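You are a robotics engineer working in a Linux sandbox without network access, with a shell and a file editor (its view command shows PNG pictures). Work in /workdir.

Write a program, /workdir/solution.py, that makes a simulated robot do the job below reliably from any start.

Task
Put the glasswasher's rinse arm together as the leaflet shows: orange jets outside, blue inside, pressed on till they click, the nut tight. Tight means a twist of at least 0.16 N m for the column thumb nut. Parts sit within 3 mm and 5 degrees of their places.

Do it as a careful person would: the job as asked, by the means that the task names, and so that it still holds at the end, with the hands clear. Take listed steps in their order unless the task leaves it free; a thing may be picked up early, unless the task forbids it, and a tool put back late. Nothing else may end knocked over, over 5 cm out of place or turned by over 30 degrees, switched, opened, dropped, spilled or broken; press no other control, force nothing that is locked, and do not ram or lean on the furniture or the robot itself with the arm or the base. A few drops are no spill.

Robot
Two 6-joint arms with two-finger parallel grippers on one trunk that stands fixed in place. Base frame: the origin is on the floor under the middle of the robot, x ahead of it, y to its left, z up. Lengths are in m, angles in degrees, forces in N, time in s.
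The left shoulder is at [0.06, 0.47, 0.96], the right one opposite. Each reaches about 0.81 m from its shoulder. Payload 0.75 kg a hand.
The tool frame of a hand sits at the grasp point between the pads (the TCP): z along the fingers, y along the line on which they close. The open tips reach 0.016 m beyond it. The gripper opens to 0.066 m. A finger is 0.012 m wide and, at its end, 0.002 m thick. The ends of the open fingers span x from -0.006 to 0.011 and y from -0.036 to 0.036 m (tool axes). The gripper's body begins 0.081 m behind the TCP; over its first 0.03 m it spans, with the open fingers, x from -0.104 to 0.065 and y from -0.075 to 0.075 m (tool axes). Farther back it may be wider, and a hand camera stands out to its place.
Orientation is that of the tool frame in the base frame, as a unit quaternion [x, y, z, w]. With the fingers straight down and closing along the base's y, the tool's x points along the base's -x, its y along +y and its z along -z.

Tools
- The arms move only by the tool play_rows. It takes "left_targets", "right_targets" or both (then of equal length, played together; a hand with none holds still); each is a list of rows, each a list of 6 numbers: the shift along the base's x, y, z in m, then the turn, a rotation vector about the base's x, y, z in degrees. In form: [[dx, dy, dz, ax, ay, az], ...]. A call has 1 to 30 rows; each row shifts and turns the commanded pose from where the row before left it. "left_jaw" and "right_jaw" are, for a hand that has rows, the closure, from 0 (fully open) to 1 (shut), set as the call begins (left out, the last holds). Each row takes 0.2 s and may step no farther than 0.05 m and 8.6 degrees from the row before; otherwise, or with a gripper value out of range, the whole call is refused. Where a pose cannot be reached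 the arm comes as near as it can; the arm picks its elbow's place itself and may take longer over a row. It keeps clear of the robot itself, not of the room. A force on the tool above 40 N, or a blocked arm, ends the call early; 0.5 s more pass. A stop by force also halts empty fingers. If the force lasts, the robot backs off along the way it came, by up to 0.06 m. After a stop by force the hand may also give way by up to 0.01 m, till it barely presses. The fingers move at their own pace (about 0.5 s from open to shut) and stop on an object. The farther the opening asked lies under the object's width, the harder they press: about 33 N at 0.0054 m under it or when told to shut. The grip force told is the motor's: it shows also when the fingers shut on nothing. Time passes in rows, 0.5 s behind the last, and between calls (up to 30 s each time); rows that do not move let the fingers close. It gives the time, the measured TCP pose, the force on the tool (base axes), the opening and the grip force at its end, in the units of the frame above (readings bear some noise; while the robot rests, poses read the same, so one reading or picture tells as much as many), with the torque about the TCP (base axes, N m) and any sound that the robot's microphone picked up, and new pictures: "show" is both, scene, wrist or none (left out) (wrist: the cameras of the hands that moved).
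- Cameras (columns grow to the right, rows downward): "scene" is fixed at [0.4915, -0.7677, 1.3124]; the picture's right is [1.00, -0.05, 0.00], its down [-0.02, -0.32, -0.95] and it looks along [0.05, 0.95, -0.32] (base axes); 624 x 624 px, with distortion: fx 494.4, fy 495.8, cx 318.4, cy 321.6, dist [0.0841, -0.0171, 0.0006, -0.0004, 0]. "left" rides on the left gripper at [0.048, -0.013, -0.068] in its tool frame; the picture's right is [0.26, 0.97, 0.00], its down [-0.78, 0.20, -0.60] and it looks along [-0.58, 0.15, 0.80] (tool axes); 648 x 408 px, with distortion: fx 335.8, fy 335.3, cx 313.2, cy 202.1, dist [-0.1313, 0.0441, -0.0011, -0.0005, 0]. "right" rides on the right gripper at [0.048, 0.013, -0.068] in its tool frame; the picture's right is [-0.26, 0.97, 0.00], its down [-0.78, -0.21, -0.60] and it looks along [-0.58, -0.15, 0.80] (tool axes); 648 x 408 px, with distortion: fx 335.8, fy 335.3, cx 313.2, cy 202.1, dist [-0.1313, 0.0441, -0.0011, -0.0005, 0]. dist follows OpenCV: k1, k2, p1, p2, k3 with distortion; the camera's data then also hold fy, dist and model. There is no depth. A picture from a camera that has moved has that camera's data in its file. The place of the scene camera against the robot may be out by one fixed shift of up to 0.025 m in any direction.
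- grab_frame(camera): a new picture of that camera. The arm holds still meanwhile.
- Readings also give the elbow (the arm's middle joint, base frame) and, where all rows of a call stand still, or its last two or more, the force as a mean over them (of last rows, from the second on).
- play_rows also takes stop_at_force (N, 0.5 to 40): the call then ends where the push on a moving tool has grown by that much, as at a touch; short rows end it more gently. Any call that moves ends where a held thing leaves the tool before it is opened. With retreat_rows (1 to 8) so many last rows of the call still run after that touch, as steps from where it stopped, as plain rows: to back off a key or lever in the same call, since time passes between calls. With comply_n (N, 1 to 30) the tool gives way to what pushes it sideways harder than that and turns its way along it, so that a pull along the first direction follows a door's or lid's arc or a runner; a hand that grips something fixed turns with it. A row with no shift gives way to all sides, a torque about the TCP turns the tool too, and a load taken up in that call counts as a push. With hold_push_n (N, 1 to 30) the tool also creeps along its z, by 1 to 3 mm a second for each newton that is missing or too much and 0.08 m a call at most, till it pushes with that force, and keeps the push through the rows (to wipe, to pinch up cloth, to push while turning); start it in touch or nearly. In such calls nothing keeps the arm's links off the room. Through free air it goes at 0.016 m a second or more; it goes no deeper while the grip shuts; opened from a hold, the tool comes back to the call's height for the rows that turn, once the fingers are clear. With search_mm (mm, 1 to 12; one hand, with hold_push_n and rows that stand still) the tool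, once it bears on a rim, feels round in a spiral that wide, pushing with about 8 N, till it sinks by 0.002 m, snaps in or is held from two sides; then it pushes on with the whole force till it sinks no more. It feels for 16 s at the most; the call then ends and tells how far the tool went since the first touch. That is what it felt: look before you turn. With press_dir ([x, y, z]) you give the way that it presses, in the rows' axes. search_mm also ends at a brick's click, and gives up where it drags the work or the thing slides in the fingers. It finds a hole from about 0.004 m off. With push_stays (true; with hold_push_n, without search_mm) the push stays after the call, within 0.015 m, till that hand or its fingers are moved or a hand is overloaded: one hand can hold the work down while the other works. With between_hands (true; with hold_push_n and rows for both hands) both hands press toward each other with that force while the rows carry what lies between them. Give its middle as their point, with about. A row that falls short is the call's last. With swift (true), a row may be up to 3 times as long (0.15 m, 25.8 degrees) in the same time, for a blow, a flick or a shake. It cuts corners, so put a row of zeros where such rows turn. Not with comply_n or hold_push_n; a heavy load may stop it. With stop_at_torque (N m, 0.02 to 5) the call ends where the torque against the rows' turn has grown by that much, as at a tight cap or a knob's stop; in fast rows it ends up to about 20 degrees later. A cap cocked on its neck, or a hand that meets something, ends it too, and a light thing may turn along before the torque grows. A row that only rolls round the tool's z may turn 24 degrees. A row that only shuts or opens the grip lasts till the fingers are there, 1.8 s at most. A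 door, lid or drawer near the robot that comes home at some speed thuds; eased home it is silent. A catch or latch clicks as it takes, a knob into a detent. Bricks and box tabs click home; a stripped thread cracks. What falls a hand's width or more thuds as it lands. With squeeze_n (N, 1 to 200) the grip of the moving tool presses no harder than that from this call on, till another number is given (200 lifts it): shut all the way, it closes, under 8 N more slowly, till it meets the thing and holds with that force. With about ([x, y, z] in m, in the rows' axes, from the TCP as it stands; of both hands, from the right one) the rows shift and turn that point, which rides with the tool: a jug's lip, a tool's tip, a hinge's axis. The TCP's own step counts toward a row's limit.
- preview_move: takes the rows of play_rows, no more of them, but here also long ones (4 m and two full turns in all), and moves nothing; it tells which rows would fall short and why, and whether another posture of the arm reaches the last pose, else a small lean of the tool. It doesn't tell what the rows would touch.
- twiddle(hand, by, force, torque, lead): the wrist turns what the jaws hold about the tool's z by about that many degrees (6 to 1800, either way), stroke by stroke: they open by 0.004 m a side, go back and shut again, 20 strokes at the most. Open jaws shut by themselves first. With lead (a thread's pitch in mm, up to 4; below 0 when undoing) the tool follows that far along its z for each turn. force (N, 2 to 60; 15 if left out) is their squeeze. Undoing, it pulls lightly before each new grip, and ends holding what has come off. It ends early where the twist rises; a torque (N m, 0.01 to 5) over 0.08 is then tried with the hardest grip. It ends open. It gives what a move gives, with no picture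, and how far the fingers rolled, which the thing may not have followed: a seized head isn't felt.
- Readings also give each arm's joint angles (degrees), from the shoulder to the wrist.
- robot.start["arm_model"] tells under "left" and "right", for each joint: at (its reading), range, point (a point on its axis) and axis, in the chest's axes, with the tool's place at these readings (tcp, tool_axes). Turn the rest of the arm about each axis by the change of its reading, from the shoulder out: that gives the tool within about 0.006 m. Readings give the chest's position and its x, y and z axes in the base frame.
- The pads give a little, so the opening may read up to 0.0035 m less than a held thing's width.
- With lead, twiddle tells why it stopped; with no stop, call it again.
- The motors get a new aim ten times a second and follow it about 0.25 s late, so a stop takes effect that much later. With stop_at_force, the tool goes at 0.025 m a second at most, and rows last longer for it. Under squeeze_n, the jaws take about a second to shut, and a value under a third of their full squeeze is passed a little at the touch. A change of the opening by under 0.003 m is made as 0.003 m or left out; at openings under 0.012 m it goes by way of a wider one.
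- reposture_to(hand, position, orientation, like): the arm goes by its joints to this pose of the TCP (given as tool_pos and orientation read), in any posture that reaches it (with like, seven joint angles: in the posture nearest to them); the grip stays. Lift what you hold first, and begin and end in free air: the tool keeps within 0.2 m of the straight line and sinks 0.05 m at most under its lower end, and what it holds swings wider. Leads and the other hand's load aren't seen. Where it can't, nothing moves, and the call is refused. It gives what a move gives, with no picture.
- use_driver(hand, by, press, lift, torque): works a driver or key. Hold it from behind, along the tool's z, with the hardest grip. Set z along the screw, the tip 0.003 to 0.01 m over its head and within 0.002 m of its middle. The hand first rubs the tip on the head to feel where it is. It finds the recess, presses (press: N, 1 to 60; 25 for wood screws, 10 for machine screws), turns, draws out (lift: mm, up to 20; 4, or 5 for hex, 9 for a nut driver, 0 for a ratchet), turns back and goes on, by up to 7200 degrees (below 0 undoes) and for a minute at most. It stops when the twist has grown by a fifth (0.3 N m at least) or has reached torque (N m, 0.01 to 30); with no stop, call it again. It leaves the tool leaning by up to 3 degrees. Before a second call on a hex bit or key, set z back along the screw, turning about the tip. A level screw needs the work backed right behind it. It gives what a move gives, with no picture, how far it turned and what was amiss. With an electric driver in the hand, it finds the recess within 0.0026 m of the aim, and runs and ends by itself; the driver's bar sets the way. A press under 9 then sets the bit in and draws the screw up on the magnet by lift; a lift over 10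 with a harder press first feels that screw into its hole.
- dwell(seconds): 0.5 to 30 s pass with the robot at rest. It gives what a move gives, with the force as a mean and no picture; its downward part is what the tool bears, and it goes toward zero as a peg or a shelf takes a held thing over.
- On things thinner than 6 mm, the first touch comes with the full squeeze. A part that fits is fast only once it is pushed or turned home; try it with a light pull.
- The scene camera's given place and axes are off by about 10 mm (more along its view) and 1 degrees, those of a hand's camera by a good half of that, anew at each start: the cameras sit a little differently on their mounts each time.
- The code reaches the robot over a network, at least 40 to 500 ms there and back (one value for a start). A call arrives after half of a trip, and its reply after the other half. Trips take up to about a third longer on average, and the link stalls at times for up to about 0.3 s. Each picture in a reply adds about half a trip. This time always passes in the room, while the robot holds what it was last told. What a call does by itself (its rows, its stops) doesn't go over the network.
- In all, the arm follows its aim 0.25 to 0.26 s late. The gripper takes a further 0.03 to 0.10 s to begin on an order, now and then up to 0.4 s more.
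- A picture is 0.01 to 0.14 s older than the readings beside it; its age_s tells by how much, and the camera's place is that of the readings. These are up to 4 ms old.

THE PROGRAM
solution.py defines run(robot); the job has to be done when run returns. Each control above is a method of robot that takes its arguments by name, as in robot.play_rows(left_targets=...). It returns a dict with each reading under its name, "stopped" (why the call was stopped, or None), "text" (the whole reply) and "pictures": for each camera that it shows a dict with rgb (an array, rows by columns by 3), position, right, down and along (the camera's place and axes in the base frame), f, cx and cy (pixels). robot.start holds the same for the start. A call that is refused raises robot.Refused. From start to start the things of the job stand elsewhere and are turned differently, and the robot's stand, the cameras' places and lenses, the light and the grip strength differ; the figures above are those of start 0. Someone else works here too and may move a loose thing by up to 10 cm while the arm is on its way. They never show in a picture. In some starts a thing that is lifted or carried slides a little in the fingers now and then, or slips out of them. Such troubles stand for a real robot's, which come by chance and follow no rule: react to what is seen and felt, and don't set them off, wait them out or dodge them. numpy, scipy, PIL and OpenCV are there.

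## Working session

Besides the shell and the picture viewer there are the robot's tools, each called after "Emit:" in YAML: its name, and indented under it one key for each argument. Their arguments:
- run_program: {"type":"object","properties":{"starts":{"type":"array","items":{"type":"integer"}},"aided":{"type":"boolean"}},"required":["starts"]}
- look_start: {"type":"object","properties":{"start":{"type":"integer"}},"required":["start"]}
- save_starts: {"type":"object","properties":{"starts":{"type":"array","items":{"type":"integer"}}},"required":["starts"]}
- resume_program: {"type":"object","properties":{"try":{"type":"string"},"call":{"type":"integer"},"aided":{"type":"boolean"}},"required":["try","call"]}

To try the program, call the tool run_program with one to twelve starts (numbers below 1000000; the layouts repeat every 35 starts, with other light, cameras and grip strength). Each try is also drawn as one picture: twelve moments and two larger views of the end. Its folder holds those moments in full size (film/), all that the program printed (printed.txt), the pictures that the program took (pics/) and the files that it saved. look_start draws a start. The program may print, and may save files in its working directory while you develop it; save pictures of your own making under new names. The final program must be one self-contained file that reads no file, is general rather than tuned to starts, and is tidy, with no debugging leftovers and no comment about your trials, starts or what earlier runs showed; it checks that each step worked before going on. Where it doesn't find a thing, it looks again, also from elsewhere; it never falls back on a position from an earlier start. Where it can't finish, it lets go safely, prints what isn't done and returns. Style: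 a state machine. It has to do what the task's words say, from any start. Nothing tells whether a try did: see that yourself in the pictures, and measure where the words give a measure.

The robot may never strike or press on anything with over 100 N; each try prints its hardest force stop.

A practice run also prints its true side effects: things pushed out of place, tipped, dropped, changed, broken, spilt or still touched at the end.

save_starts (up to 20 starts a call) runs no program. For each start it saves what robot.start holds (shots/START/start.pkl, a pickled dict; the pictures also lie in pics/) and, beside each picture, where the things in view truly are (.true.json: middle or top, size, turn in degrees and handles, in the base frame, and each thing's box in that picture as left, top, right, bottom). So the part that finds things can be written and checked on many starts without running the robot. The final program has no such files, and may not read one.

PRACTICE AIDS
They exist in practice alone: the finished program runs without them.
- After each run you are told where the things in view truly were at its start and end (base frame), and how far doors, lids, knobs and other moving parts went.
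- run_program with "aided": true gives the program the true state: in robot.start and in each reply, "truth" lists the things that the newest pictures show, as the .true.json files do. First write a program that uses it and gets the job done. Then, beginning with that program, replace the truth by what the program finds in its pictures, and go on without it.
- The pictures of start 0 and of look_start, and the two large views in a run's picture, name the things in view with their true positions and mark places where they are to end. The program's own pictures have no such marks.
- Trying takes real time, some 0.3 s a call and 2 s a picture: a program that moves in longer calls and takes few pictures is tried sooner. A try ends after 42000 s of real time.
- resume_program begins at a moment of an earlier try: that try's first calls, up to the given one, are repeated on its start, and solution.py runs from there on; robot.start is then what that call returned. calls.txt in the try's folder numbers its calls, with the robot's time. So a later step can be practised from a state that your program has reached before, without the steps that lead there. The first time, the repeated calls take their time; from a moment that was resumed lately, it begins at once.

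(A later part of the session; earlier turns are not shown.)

```bash
cd /workdir && for s in 8 1 6 20 32 21 26 35 3; do echo -n "$s: "; awk '/^== /{st=$2" "$3; n=0} / press /{n++; if ($0 ~ /snap/) {match($0,/F\[[^]]*\]/); printf "%s#%d%s  ", st, n, substr($0,RSTART,RLENGTH)}}' runs/021_start$s/log.txt; echo; done; echo; for s in 8 1 6 20 32 21 26 35 3 19; do echo -n "$s: "; grep -E "^ +spigot|lowered.*of \[5.8" runs/021_start$s/log.txt | awk '/spigot/{printf " | %s%s", $2, ($NF=="False"?"(unseen)":"")} /lowered/{printf " %s", $4}'; echo; tail -1 runs/021_start$s/log.txt; done
```

```text
8: set_jet blue#1F[2 -4 16]  set_jet blue#2F[5 3 21]  set_jet orange#2F[-1 1 18]  set_jet orange#1F[-9 6 14]  
1: set_jet blue#1F[0 6 20]  set_jet blue#1F[-9 4 16]  press_home orange#7F[-2 3 5]  
6: set_jet blue#3F[2 -6 22]  set_jet blue#1F[5 -4 16]  set_jet orange#1F[-5 -0 15]  
20: set_jet blue#1F[-3 -5 18]  set_jet blue#3F[1 -2 26]  press_home orange#4F[3 -7 10]  
32: set_jet blue#2F[-4 -0 18]  set_jet blue#1F[-0 -0 17]  
21: set_jet blue#1F[4 -6 16]  set_jet blue#1F[-2 -0 16]  set_jet orange#2F[-4 1 18]  
26: set_jet blue#2F[1 0 23]  set_jet blue#1F[3 -6 22]  set_jet orange#2F[-2 1 18]  press_home orange#2F[5 -6 21]  
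35: set_jet blue#2F[3 -2 21]  set_jet blue#2F[-4 1 17]  press_home orange#2F[2 -1 21]  set_jet orange#2F[1 -2 19]  
3: set_jet blue#1F[6 4 19]  set_jet blue#1F[5 -3 19]  set_jet orange#2F[2 -1 16]  set_jet orange#1F[1 0 16]  

8:  | 0.065 -1.4] | -0.065 -0.2] | 0.125 -5.8] | -0.125 -4.7]
END [] t=871 cpu=87 rss=259
1:  | 0.065 -2.4] | -0.065 -2.2] | 0.125 -3.8] | -0.125 -5.3]
END ['orange jet', 'red collar', 'thumb nut'] t=636 cpu=60 rss=258
6:  | -0.065 6.4] | -0.065 -1.3] | 0.065 1.3] | 0.125 -1.9] | -0.125 -3.3]
END ['orange jet', 'red collar', 'thumb nut'] t=499 cpu=51 rss=257
20:  | -0.065 -1.0] | 0.065 -1.5] | -0.125 -6.7] | 0.125 -1.7]
END ['orange jet', 'red collar', 'thumb nut'] t=486 cpu=58 rss=259
32:  | -0.065 -1.2] | 0.065 -1.6] | -0.125 -5.7] | -0.125 -7.2]
END ['orange jet', 'orange jet', 'red collar', 'thumb nut'] t=830 cpu=106 rss=258
21:  | -0.065 -1.2] | 0.065(unseen) | 0.065 -2.7] | -0.125 -4.9] | 0.125 -4.8]
END ['orange jet', 'red collar', 'thumb nut'] t=786 cpu=78 rss=257
26:  | 0.065 7.6] | 0.065 -0.9] | -0.065 -1.4] | 0.125 -3.4] | -0.125 -3.4]
END [] t=734 cpu=59 rss=259
35:  | 0.065 0.3] | -0.065 0.1] | 0.125 -5.3] | -0.125 8.9] | -0.125 6.4] | -0.125 2.6] | -0.125 -5.0]
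END [] t=764 cpu=64 rss=259
3:  | -0.065 -1.5] | 0.065 -1.2] | -0.125 -2.9] | 0.125 -3.9]
END [] t=625 cpu=55 rss=260
19: 
END ['rinse arm', 'blue jet', 'blue jet', 'orange jet', 'orange jet', 'red collar', 'thumb nut'] t=214 cpu=74 rss=257
```

```bash
cd /workdir && for s in 8 1 6 20 32 21; do echo "=== $s"; awk '/^== stand_column/{f=1} /^== look_closely/{exit} f' runs/021_start$s/log.txt | grep -v -E "travel|park|^== choose" | cut -c1-130 | head -32; done
```

```text
=== 8
== stand_column column t=27 cpu=32
     find column True [361.5 52.5 912.3] t0.0 h-49 s0.83 c0.99   TRUE [363 46 960] y-35 t0
     near [361.8 52.5 912.6] t0.0 d [0.3 -0.0 0.3 0.0 0.0 0.0] s0.73 n224   TRUE [363 46 960] y-35 t0
  14 66s l glide     r4 [366.3 55.5 952.6] F[13 -15 2] w65.9   
  15 67s l settle    r2 [363.9 54.7 953.1] F[13 -16 2] w65.9   
  16 68s l settle    r2 [363.2 55.7 957.1] F[-3 4 -5] w65.9   
  17 70s l settle    r2 [363.7 55.9 957.3] F[-2 3 -5] w65.9   
  18 71s l settle    r2 [365.6 54.5 960.9] F[-1 1 -1] w65.9   
     settled [0.5 -0.9 4.1]
  19 72s l glide     r3 [365.0 54.8 948.8] F[0 -1 4] w65.9   
     settled [-0.1 -0.5 0.9]
  20 74s l set_jaws  r3 [364.8 55.1 947.9] F[0 0 6] w48.3   
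  21 76s l glide     r8 [367.0 56.5 948.4] F[-21 11 -3] w48.1   
  22 77s l settle    r2 [375.1 60.6 948.7] F[-18 -2 2] w48.1   
  23 78s l settle    r2 [383.5 64.9 949.7] F[9 -10 7] w47.0 stopped in row 2 (left hand): the arm was blocked; the commanded pose 
!! SETBACK the left hand's move ended early (stopped in row 2 (left hand): the arm was blocked; the commanded pose is now the meas
== recover column t=78 cpu=33
  24 80s l draw_off  r2 [380.2 62.6 949.4] F[3 -3 0] w59.1   
  25 82s l draw_off  r4 [380.6 63.3 1027.9] F[-12 14 -6] w59.1   
  26 82s l take_command r0 [382.7 63.2 1023.3] F[-3 3 3] w59.1   
== stand_column column t=82 cpu=33
     find column True [375.9 58.8 912.5] t0.0 h65 s0.79 c0.98   TRUE [377 52 960] y-39 t0
     near [375.9 58.5 912.5] t0.0 d [0.1 -0.3 -0.0 -0.0 -0.0 -0.0] s0.78 n223   TRUE [377 52 960] y-39 t0
  29 93s l glide     r4 [374.2 57.0 951.3] F[2 -3 0] w65.9   
  30 94s l settle    r2 [374.6 57.1 950.4] F[4 -5 0] w65.9   
  31 95s l settle    r2 [374.6 57.1 948.1] F[10 -12 -1] w65.9   
  32 96s l settle    r2 [374.9 56.2 955.0] F[14 -16 2] w65.9   
     settled [1.2 0.3 -2.2]
  33 97s l glide     r2 [374.7 56.3 950.8] F[0 -1 4] w65.9   
  34 99s l settle    r2 [374.1 56.9 947.1] F[2 -3 4] w65.9   
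  35 100s l settle    r2 [373.6 56.7 946.9] F[-0 2 2] w65.9   
     settled [-0.1 0.8 -1.3]
=== 1
== stand_column column t=24 cpu=30
     find column True [350.0 95.4 913.1] t0.0 h-144 s0.72 c0.93   TRUE [349 91 960] y-131 t0
     near [350.3 95.6 912.2] t0.0 d [0.4 0.2 -1.0 0.0 -0.0 0.0] s0.75 n221   TRUE [349 91 960] y-131 t0
  14 62s l glide     r4 [352.3 94.1 958.9] F[1 -1 6] w66.0   
     settled [-0.2 -0.6 1.5]
  15 63s l glide     r3 [352.4 94.5 948.5] F[1 -2 5] w66.0   
     settled [-0.0 -0.2 0.1]
  16 64s l set_jaws  r3 [352.6 94.6 947.8] F[4 -6 10] w48.7   
  17 67s l glide     r9 [374.4 81.3 949.6] F[-27 21 6] w47.5   
  18 68s l settle    r2 [398.2 77.0 953.0] F[4 -12 2] w0.0 stopped in row 2 (left hand): the held thing left the tool; the command
!! SETBACK the left hand's move ended early (stopped in row 2 (left hand): the held thing left the tool; the commanded pose is now
== recover column t=68 cpu=31
  19 70s l draw_off  r2 [396.5 75.6 952.2] F[0 -2 1] w12.0   
  20 71s l draw_off  r4 [409.5 91.6 1008.7] F[-6 7 -7] w12.0   
  21 72s l take_command r0 [401.2 81.0 1013.5] F[-7 8 -5] w12.0   
== stand_column column t=72 cpu=31
     find column True [364.1 86.6 912.7] t0.0 h-149 s0.72 c0.91   TRUE [363 82 960] y-132 t0
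     near [364.2 86.4 912.3] t0.0 d [0.1 -0.2 -0.4 0.0 0.0 0.0] s0.73 n219   TRUE [363 82 960] y-132 t0
  24 78s l glide     r4 [366.0 85.2 958.0] F[2 -3 5] w65.5   
     settled [-0.3 -0.1 0.6]
  25 78s l glide     r2 [366.6 84.5 948.8] F[2 -3 5] w65.5   
  26 80s l settle    r2 [366.6 85.6 947.4] F[0 -0 4] w65.5   
     settled [0.3 0.3 -1.1]
  27 81s l set_jaws  r3 [366.3 85.4 947.2] F[-2 2 3] w48.6   
  28 83s l glide     r7 [383.7 74.5 948.0] F[-24 22 4] w48.3   
  29 84s l settle    r2 [390.0 72.3 948.2] F[-22 10 9] w48.2   
  30 85s l settle    r2 [395.3 71.4 948.9] F[-11 -7 13] w47.9   
  31 86s l settle    r2 [395.3 71.8 948.8] F[-22 1 2] w47.9   
     settled [-10.9 -13.8 1.9]
  32 87s l relax     r3 [395.2 71.1 949.3] F[-1 1 2] w47.9   
  33 89s l set_jaws  r3 [395.1 71.0 949.2] F[4 -4 3] w65.8   
  34 90s l release   r6 [395.3 70.1 1003.2] F[0 -1 -7] w65.8   
=== 6
== stand_column column t=24 cpu=31
     find column True [360.7 128.6 912.1] t0.0 h55 s0.72 c0.94   TRUE [349 135 960] y-114 t0
     near [360.3 128.0 912.0] t0.0 d [-0.4 -0.7 -0.0 -0.0 -0.0 0.0] s0.80 n231   TRUE [349 135 960] y-114 t0
  14 64s l glide     r4 [357.4 125.3 959.6] F[1 -2 4] w66.1   
     settled [-0.3 -0.5 2.8]
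  15 65s l glide     r3 [358.3 126.1 948.5] F[1 -2 4] w66.1   
     settled [0.6 0.4 0.6]
  16 66s l set_jaws  r3 [358.3 126.5 947.8] F[4 -5 8] w48.7   
  17 68s l glide     r9 [382.0 113.6 947.9] F[-23 14 3] w48.7   
  18 69s l settle    r2 [392.4 112.0 947.9] F[-28 13 7] w49.0   
  19 70s l settle    r2 [401.0 113.7 948.0] F[-26 4 2] w48.7   
  20 71s l settle    r2 [403.1 114.5 947.8] F[-15 -11 5] w48.4   
     settled [-5.6 -12.6 -0.0]
  21 72s l relax     r3 [402.9 116.6 947.9] F[-0 0 2] w48.4   
  22 74s l set_jaws  r3 [402.9 115.9 948.1] F[-3 3 1] w66.1   
  23 76s l release   r5 [403.3 116.7 1005.1] F[0 0 -6] w66.1   
== stand_column column t=76 cpu=32
     find column True [403.4 116.4 912.0] t0.0 h70 s0.80 c0.99   TRUE [392 124 960] y-117 t0
=== 20
== stand_column column t=24 cpu=32
     find column True [420.0 35.5 910.6] t0.0 h104 s0.74 c0.84   TRUE [422 38 960] y-90 t0
     near [420.5 35.5 910.5] t0.0 d [0.5 -0.0 -0.1 -0.0 -0.0 0.0] s0.73 n200   TRUE [422 38 960] y-90 t0
  14 61s l glide     r4 [421.5 35.7 957.5] F[1 -2 5] w65.9   
     settled [-0.1 0.8 1.6]
  15 62s l glide     r3 [421.6 35.3 947.1] F[1 -1 6] w65.9   
     settled [-0.0 0.5 0.2]
  16 64s l set_jaws  r3 [421.6 35.3 946.2] F[7 -8 11] w48.8   
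  17 66s l glide     r9 [391.0 67.5 948.9] F[16 -23 0] w46.5   
  18 67s l settle    r2 [387.9 71.2 948.8] F[15 -24 -2] w46.4   
  19 68s l settle    r2 [386.1 74.3 949.3] F[3 -8 -4] w46.2   
  20 69s l settle    r2 [386.0 74.5 949.3] F[1 -9 -3] w46.0   
     settled [-5.2 -0.7 1.7]
  21 70s l relax     r2 [386.1 74.4 949.2] F[4 -5 -0] w46.0   
  22 71s l set_jaws  r3 [386.1 74.5 949.2] F[4 -7 1] w65.9   
  23 73s l release   r6 [384.1 75.3 1006.9] F[1 -1 -6] w65.9   
== stand_column column t=73 cpu=33
     find column True [393.3 70.0 911.0] t0.0 h73 s0.70 c0.93   TRUE [395 72 960] y-92 t0
=== 32
== stand_column column t=29 cpu=29
     find column True [337.7 130.1 910.0] t10.5 h-178 s0.68 c0.91   TRUE [325 130 958] y-152 t10
     near [337.4 129.8 909.5] t10.6 d [-0.3 -0.3 -0.4 -0.3 -0.1 -0.3] s0.82 n218   TRUE [325 130 958] y-152 t10
  14 69s l glide     r4 [328.0 129.5 955.1] F[1 -1 4] w66.0   
     settled [-0.5 -0.3 1.4]
  15 71s l glide     r3 [327.1 129.2 946.0] F[-0 -1 4] w66.0   
  16 72s l settle    r2 [328.0 129.8 944.7] F[-2 2 4] w66.0   
     settled [-0.5 0.1 -0.0]
  17 74s l set_jaws  r3 [328.1 129.8 944.5] F[-3 4 2] w48.6   
  18 77s l glide     r10 [366.3 102.4 946.3] F[-19 20 2] w49.0   
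  19 78s l settle    r2 [376.5 96.7 946.8] F[-20 19 2] w48.3   
  20 79s l settle    r2 [379.0 95.7 947.1] F[-3 -2 12] w47.9   
  21 80s l settle    r2 [378.9 95.9 947.2] F[-0 -7 10] w47.9   
     settled [0.3 -4.3 -0.2]
  22 82s l relax     r2 [378.8 95.9 947.2] F[0 0 3] w47.9   
  23 83s l set_jaws  r3 [378.8 95.9 947.2] F[-2 3 0] w66.0   
  24 85s l release   r5 [379.3 95.2 1004.8] F[1 -2 -6] w66.0   
== stand_column column t=85 cpu=30
     find column True [374.9 95.8 911.7] t0.0 h-147 s0.75 c0.95   TRUE [371 96 960] y-153 t0
=== 21
== stand_column column t=26 cpu=28
     find column True [340.4 200.0 913.0] t0.0 h-176 s0.74 c0.95   TRUE [345 198 960] y83 t0
     near [340.9 199.9 912.5] t0.0 d [0.5 -0.1 -0.5 0.0 0.0 0.0] s0.77 n192   TRUE [345 198 960] y83 t0
  14 62s l glide     r4 [341.8 199.1 958.4] F[0 -2 5] w65.9   
     settled [-0.8 0.7 0.7]
  15 64s l glide     r2 [342.4 198.7 948.4] F[0 -1 5] w65.9   
     settled [-0.3 0.3 -0.3]
  16 65s l set_jaws  r3 [342.2 198.6 947.9] F[1 -1 7] w48.3   
  17 68s l glide     r10 [373.1 184.7 946.2] F[-23 8 4] w49.1   
  18 70s l settle    r2 [391.2 182.7 947.6] F[-16 -4 1] w42.8   
  19 71s l settle    r2 [401.1 193.1 948.6] F[-6 -12 -2] w38.2   
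  20 72s l settle    r2 [401.6 196.3 949.1] F[3 -19 -0] w37.8   
     settled [4.8 -2.4 1.8]
  21 74s l relax     r2 [401.0 195.6 949.3] F[-4 1 -6] w37.6   
  22 75s l set_jaws  r3 [400.6 196.0 949.3] F[-3 2 -3] w65.5   
  23 77s l release   r5 [400.5 197.8 1006.2] F[1 -2 -6] w65.5   
== stand_column column t=77 cpu=28
     find column True [384.7 209.6 911.9] t0.0 h131 s0.81 c0.99   TRUE [389 208 960] y92 t0
```

```bash
cd /workdir && wc -l src/*
```

```text
    16 src/00_head.py
   155 src/10_geometry.py
   123 src/20_camera.py
   192 src/30_hand.py
   182 src/40_calibration.py
   237 src/50_shapes.py
   191 src/60_finding.py
   338 src/70_planning.py
   122 src/75_scene.py
   141 src/80_moving.py
   145 src/85_seeing.py
   530 src/90_job.py
  2372 total
```

```bash
cd /workdir && cat src/00_head* src/10_geometry* src/30_hand*
```

```text
"""Puts the glasswasher's rinse arm together as the leaflet shows."""
import collections
import functools
import itertools
import math

import cv2
import numpy as np
from scipy.optimize import least_squares
from scipy.spatial.transform import Rotation

cv2.setNumThreads(1)
MM = 0.001
DEG = math.pi / 180


# ------------------------------------------------------------------ geometry

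UP = np.array([0.0, 0.0, 1.0])
FINGERS_DOWN = np.diag([-1.0, 1.0, -1.0])


def rot_x(a):
    c, s = math.cos(a), math.sin(a)
    return np.array([[1, 0, 0], [0, c, -s], [0, s, c]])


def rot_y(a):
    c, s = math.cos(a), math.sin(a)
    return np.array([[c, 0, s], [0, 1, 0], [-s, 0, c]])


def rot_z(a):
    c, s = math.cos(a), math.sin(a)
    return np.array([[c, -s, 0], [s, c, 0], [0, 0, 1]])


def rot_of(vector):
    return cv2.Rodrigues(np.asarray(vector, float).reshape(3, 1))[0]


def vector_of(rotation):
    return Rotation.from_matrix(rotation).as_rotvec()


def unit(v):
    return v / (np.linalg.norm(v, axis=-1, keepdims=True) + 1e-12)


def angle_between(a, b):
    return math.acos(np.clip(unit(np.asarray(a, float)) @ unit(np.asarray(b, float)), -1, 1))


def wrap(a):
    return (a + math.pi) % (2 * math.pi) - math.pi


def heading(v):
    return math.atan2(v[1], v[0])


def level(angle):
    return np.array([math.cos(angle), math.sin(angle), 0.0])


def turn_onto(a, b):
    """The smallest rotation that takes direction a to direction b."""
    axis = np.cross(a, b)
    if np.linalg.norm(axis) < 1e-9:
        axis = np.cross(a, [1, 0, 0] if abs(unit(a)[0]) < 0.9 else [0, 1, 0])
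    return rot_of(unit(axis) * angle_between(a, b))


def frame(rotation=None, position=(0, 0, 0)):
    pose = np.eye(4)
    if rotation is not None:
        pose[:3, :3] = rotation
    pose[:3, 3] = position
    return pose


def inverse(pose):
    return frame(pose[:3, :3].T, -pose[:3, :3].T @ pose[:3, 3])


def carry(pose, points):
    return np.asarray(points) @ pose[:3, :3].T + pose[:3, 3]


def shifted(poses, shift):
    moved = np.array(poses, float)
    moved[..., :3, 3] += shift
    return moved


def nudged(pose, step):
    """The pose after a shift (step[:3]) and a turn (step[3:]) about its own origin, both in outer axes."""
    return frame(rot_of(step[3:6]) @ pose[:3, :3], pose[:3, 3] + step[:3])


def step_between(a, b):
    return np.r_[b[:3, 3] - a[:3, 3], vector_of(b[:3, :3] @ a[:3, :3].T)]


def attitude(yaw, pitch=0.0, roll=0.0):
    """Fingers down with the camera looking along yaw, then raised that way by pitch and sideways by roll."""
    return rot_z(yaw) @ rot_y(-pitch) @ rot_x(roll) @ FINGERS_DOWN


def slopes_of(function, x, steps):
    """A function's value and its Jacobian, by forward differences."""
    value = function(x)
    return value, np.stack([(function(x + d) - value) / d.sum() for d in np.diag(steps)], -1)


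def newton_step(residuals, x, steps):
    value, slopes = slopes_of(residuals, x, steps)
    return x - steps * np.linalg.lstsq(slopes * steps, value, rcond=None)[0]


# ------------------------------------------------------------------ the arms' kinematics

SHOULDERS = {'left': np.array([0.06, 0.47, 0.96]), 'right': np.array([0.06, -0.47, 0.96])}
UPPER_ARM = np.array([0.05955, 0.0, 0.3])
FOREARM = 0.3
WRIST_TO_TCP = 0.1998
JOINT_MIN = np.radians([-170, -100, 20, -150, 8, -168])
JOINT_MAX = np.radians([170, 68, 170, 150, 124.5, 168])


def chain(side, q):
    """The tool's pose, and a point on and the direction of each joint's axis."""
    waist = rot_z(q[0])
    upper = waist @ rot_y(q[1])
    fore = upper @ rot_y(q[2])
    rolled = fore @ rot_z(q[3])
    hand = rolled @ rot_y(q[4])
    shoulder = SHOULDERS[side]
    elbow = shoulder + upper @ UPPER_ARM
    wrist = elbow + FOREARM * fore[:, 2]
    tool = frame(hand @ rot_z(q[5]), wrist + WRIST_TO_TCP * hand[:, 2])
    points = np.array([shoulder, shoulder, elbow, elbow, wrist, wrist])
    axes = np.array([UP, upper[:, 1], fore[:, 1], fore[:, 2], hand[:, 1], hand[:, 2]])
    return tool, points, axes


def forward(side, q):
    return chain(side, q)[0]


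def jacobian(side, q, point=(0, 0, 0)):
    tool, points, axes = chain(side, q)
    return np.vstack([np.cross(axes, carry(tool, point) - points).T, axes.T])


def solve_joints(side, poses):
    """Elbow-up joint angles for a tool pose or an array of them; NaN where the wrist is out of reach."""
    x, y, z = np.moveaxis(poses[..., :3, 3] - WRIST_TO_TCP * poses[..., :3, 2] - SHOULDERS[side], -1, 0)
    upper, kink = math.hypot(UPPER_ARM[0], UPPER_ARM[2]), math.atan2(UPPER_ARM[0], UPPER_ARM[2])
    cosine = (x * x + y * y + z * z - upper ** 2 - FOREARM ** 2) / (2 * upper * FOREARM)
    bend = np.arccos(np.where(np.abs(cosine) <= 1, cosine, np.nan))
    waist = np.arctan2(y, x)
    lean = np.arctan2(np.hypot(x, y), z) - np.arctan2(FOREARM * np.sin(bend), upper + FOREARM * cosine)
    cw, sw, cf, sf = (f(a)[..., None] for a in (waist, lean + bend) for f in (np.cos, np.sin))
    outward = cw * poses[..., 0, :3] + sw * poses[..., 1, :3]
    wx, wz = cf * outward - sf * poses[..., 2, :3], sf * outward + cf * poses[..., 2, :3]
    wy = cw * poses[..., 1, :3] - sw * poses[..., 0, :3]
    return np.stack([waist, lean - kink, bend + kink, np.arctan2(wy[..., 2], wx[..., 2]),
                     np.arccos(np.clip(wz[..., 2], -1, 1)), np.arctan2(wz[..., 1], -wz[..., 0])], -1)


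# ------------------------------------------------------------------ one arm with its hand and camera

FULL_OPENING = 0.066
# Each joint rests somewhere in a band round its command: friction sets the width, weight the middle.
LAG_HALF_BAND = np.radians([0.12, 0.55, 0.42, 0.2, 0.21, 0.18])
LAG_MIDDLE = np.radians([0.0, -0.7, -0.35, 0.0, -0.1, 0.0])
LAG_PER_TORQUE = np.radians([0.25, 0.3, 0.34, 1.6, 0.65, 2.2])
SAG_AT_REST = np.radians([0.0, -0.6, -0.33, 0.0, -0.1, 0.0])
ROW_TURN = 8.2 * DEG
ROLL_TURN = 23 * DEG


def nominal_mount(side):
    s = 1 if side == 'left' else -1
    axes = np.array([[0.2565 * s, 0.9665, 0], [-0.776, 0.2058 * s, -0.5965], [-0.5765, 0.153 * s, 0.8026]]).T
    return frame(Rotation.from_matrix(axes).as_matrix(), [0.0475, -0.013 * s, -0.0675])


def lifted(q, angle):
    """The joint readings with the whole arm raised at its shoulder."""
    return q - np.eye(6)[1] * angle


class Hand:
    """Takes true poses in the base frame and turns them into rows for the robot."""

    def __init__(self, rig, side, start):
        self.rig, self.side = rig, side
        self.set_errors(np.zeros(15))
        self.read(start)
        self.middle = LAG_MIDDLE.copy()
        self.sense = np.zeros(6)
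        self.load = None
        self.recover_command()

    def set_errors(self, errors):
        """Six joint offsets, the shift of the arm's foot, and the shift and turn of the camera on its mount."""
        self.errors = np.array(errors)
        self.mount = nominal_mount(self.side) @ frame(rot_of(errors[12:15]), errors[9:12])

    def read(self, reply):
        q = np.radians(reply[self.side + '_joint angles'])[[0, 1, 3, 4, 5, 6]]
        if self.side == 'left':
            q = q * [-1, 1, 1, -1, 1, -1]
        told = frame(Rotation.from_quat(reply[self.side + '_orientation']).as_matrix(), reply[self.side + '_tool_pos'])
        weights = np.array([1 / (0.08 * MM)] * 3 + [1 / (0.05 * DEG)] * 3)
        system = np.vstack([jacobian(self.side, q) * weights[:, None], np.eye(6) / (0.035 * DEG)])
        misfit = np.r_[step_between(forward(self.side, q), told) * weights, np.zeros(6)]
        self.q = q + np.linalg.lstsq(system, misfit, rcond=None)[0]
        self.opening = float(reply[self.side + '_gripper_width'])
        self.grip_force = float(reply[self.side + '_gripper_force'])
        self.force = np.array(reply[self.side + '_force'], float)
        _, points, axes = chain(self.side, self.q)
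        self.torques = np.cross(axes, points[4] - points) @ self.force + axes @ reply[self.side + '_moment']

    def recover_command(self):
        """Works out from the motors' torques where the robot holds its command, as after a stop."""
        self.command = self.q + SAG_AT_REST - LAG_PER_TORQUE * self.torques

    def pose_at(self, q):
        return shifted(forward(self.side, q + self.errors[:6]), self.errors[6:9])

    @property
    def pose(self):
        return self.pose_at(self.q)

    def joints_for(self, poses):
        """Joint readings at which the tool truly has a pose, or each of some poses; NaN where out of reach."""
        q = solve_joints(self.side, shifted(poses, -self.errors[6:9])) - self.errors[:6]
        return np.where(np.all((q >= JOINT_MIN) & (q <= JOINT_MAX), -1, keepdims=True), q, np.nan)

    def commands_along(self, path):
        """Commands that make the joints follow a path, allowing for the friction band of each."""
        commands, last = [], self.q
        lag = self.command - self.q
        for q in path:
            moving = np.abs(q - last) > 0.05 * DEG
            self.sense = np.where(moving, np.sign(q - last), self.sense)
            lag = np.where(moving, self.middle + self.sense * LAG_HALF_BAND, lag)
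            last = np.where(moving, q, last)
            commands.append(last + lag)
        return commands

    def rows_for(self, commands):
        """Rows through the commands, split where a step is too long, with the command that each row ends on."""
        rows, ends, last = [], [], self.command
        for command in commands:
            turn = ROLL_TURN if np.allclose(command[:5], last[:5]) else 8.5 * DEG
            for pieces in itertools.count(1):
                qs = np.linspace(last, command, pieces + 1)
                poses = [forward(self.side, q) for q in qs]
                steps = np.array([step_between(a, b) for a, b in zip(poses, poses[1:])])
                if np.linalg.norm(steps[:, :3], axis=1).max() < 0.048 and \
                        np.linalg.norm(steps[:, 3:], axis=1).max() < turn:
                    break
            rows += [[*map(float, s[:3]), *map(float, np.degrees(s[3:]))] for s in steps]
            ends += list(qs[1:])
            last = command
        return rows, ends

    def learn_lag(self, before):
        """Follows the middle of each friction band, from the joints that have just moved in free air."""
        moved = (self.q - before) * self.sense > 0.2 * DEG
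        seen = self.command - self.q - self.sense * LAG_HALF_BAND
        self.middle = np.where(moved, self.middle + 0.5 * (seen - self.middle), self.middle)

    def path_by_joints(self, goal, start=None, speed=0.2):
        start = self.q if start is None else start
        marks = [self.pose_at(q) for q in np.linspace(start, goal, 7)]
        steps = np.array([step_between(a, b) for a, b in zip(marks, marks[1:])])
        rows = 6 * max(np.linalg.norm(steps[:, :3], axis=1).max() / (0.2 * speed),
                       np.linalg.norm(steps[:, 3:], axis=1).max() / (0.95 * ROW_TURN))
        return list(np.linspace(start, goal, max(1, math.ceil(rows)) + 1)[1:])

    def path_straight(self, goal, start=None, speed=0.1):
        """Joint readings along a straight move of the tool; None if any of it is out of reach."""
        start = self.pose if start is None else start
        step = step_between(start, goal)
        rows = max(1, math.ceil(max(np.linalg.norm(step[:3]) / (0.2 * speed), np.linalg.norm(step[3:]) / ROW_TURN)))
        path = [self.joints_for(nudged(start, step * (k + 1) / rows)) for k in range(rows)]
        return None if np.isnan(path).any() else path

    def path_up(self, rise):
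        return self.path_straight(shifted(self.pose, UP * rise)) or self.path_by_joints(lifted(self.q, rise / 0.4))


class Rig:
    """The robot's two arms: sends their calls and keeps their readings."""

    def __init__(self, robot):
        self.robot = robot
        self.reply = robot.start
        self.clicks = 0
        self.hands = {side: Hand(self, side, robot.start) for side in SHOULDERS}

    def call(self, control, **arguments):
        self.reply = getattr(self.robot, control)(**arguments)
        self.clicks += any(word in str(self.reply.get('heard')) for word in ('snap', 'click'))
        for hand in self.hands.values():
            if hand.side + '_tool_pos' in self.reply:
                hand.read(self.reply)
        return self.reply

    def view(self, hand):
        return View(hand, self.reply['pictures'][hand.side])

    def fell_short(self):
        return bool(self.reply.get('stopped')) or 'out of reach' in self.reply['text']

    def play(self, commands, openings=None, rest=0, look=False, **options):
        """Plays each hand's commands (a dict by hand) together; False if the robot ended the move early."""
        plans = {hand: hand.rows_for(path) for hand, path in commands.items()}
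        length = max(len(rows) for rows, _ in plans.values()) + rest
        for first in range(0, length, 30):
            count = min(30, length - first)
            arguments = dict(options)
            for hand, (rows, ends) in plans.items():
                arguments[hand.side + '_targets'] = (rows[first:first + count] + [[0.0] * 6] * count)[:count]
                if openings and hand in openings:
                    arguments[hand.side + '_jaw'] = float(np.clip(1 - openings[hand] / FULL_OPENING, 0, 1))
            if look and first + count == length:
                arguments['show'] = 'wrist'
            self.call('play_rows', **arguments)
            if self.fell_short():
                for hand in plans:
                    hand.recover_command()
                return False
            for hand, (_, ends) in plans.items():
                if ends:
                    hand.command = ends[min(first + count, len(ends)) - 1]
        return True

    def take_command(self, hand):
        """Tells the robot anew where to hold a hand, so that both agree on it. Only in free air."""
        tool = forward(hand.side, hand.command)
        try:
            self.call('reposture_to', hand=hand.side, position=tool[:3, 3].tolist(),
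                      orientation=Rotation.from_matrix(tool[:3, :3]).as_quat().tolist(),
                      like=list(self.reply[hand.side + '_joint angles']))
        except self.robot.Refused:
            hand.recover_command()

    def follow(self, paths, free=True, **options):
        """Moves each hand's joints along its path (a dict by hand)."""
        before = {hand: (path[-2] if len(path) > 1 else hand.q) for hand, path in paths.items() if path}
        done = self.play({hand: hand.commands_along(path) for hand, path in paths.items()}, **options)
        if done and free:
            for hand, q in before.items():
                hand.learn_lag(q)
        return done
```

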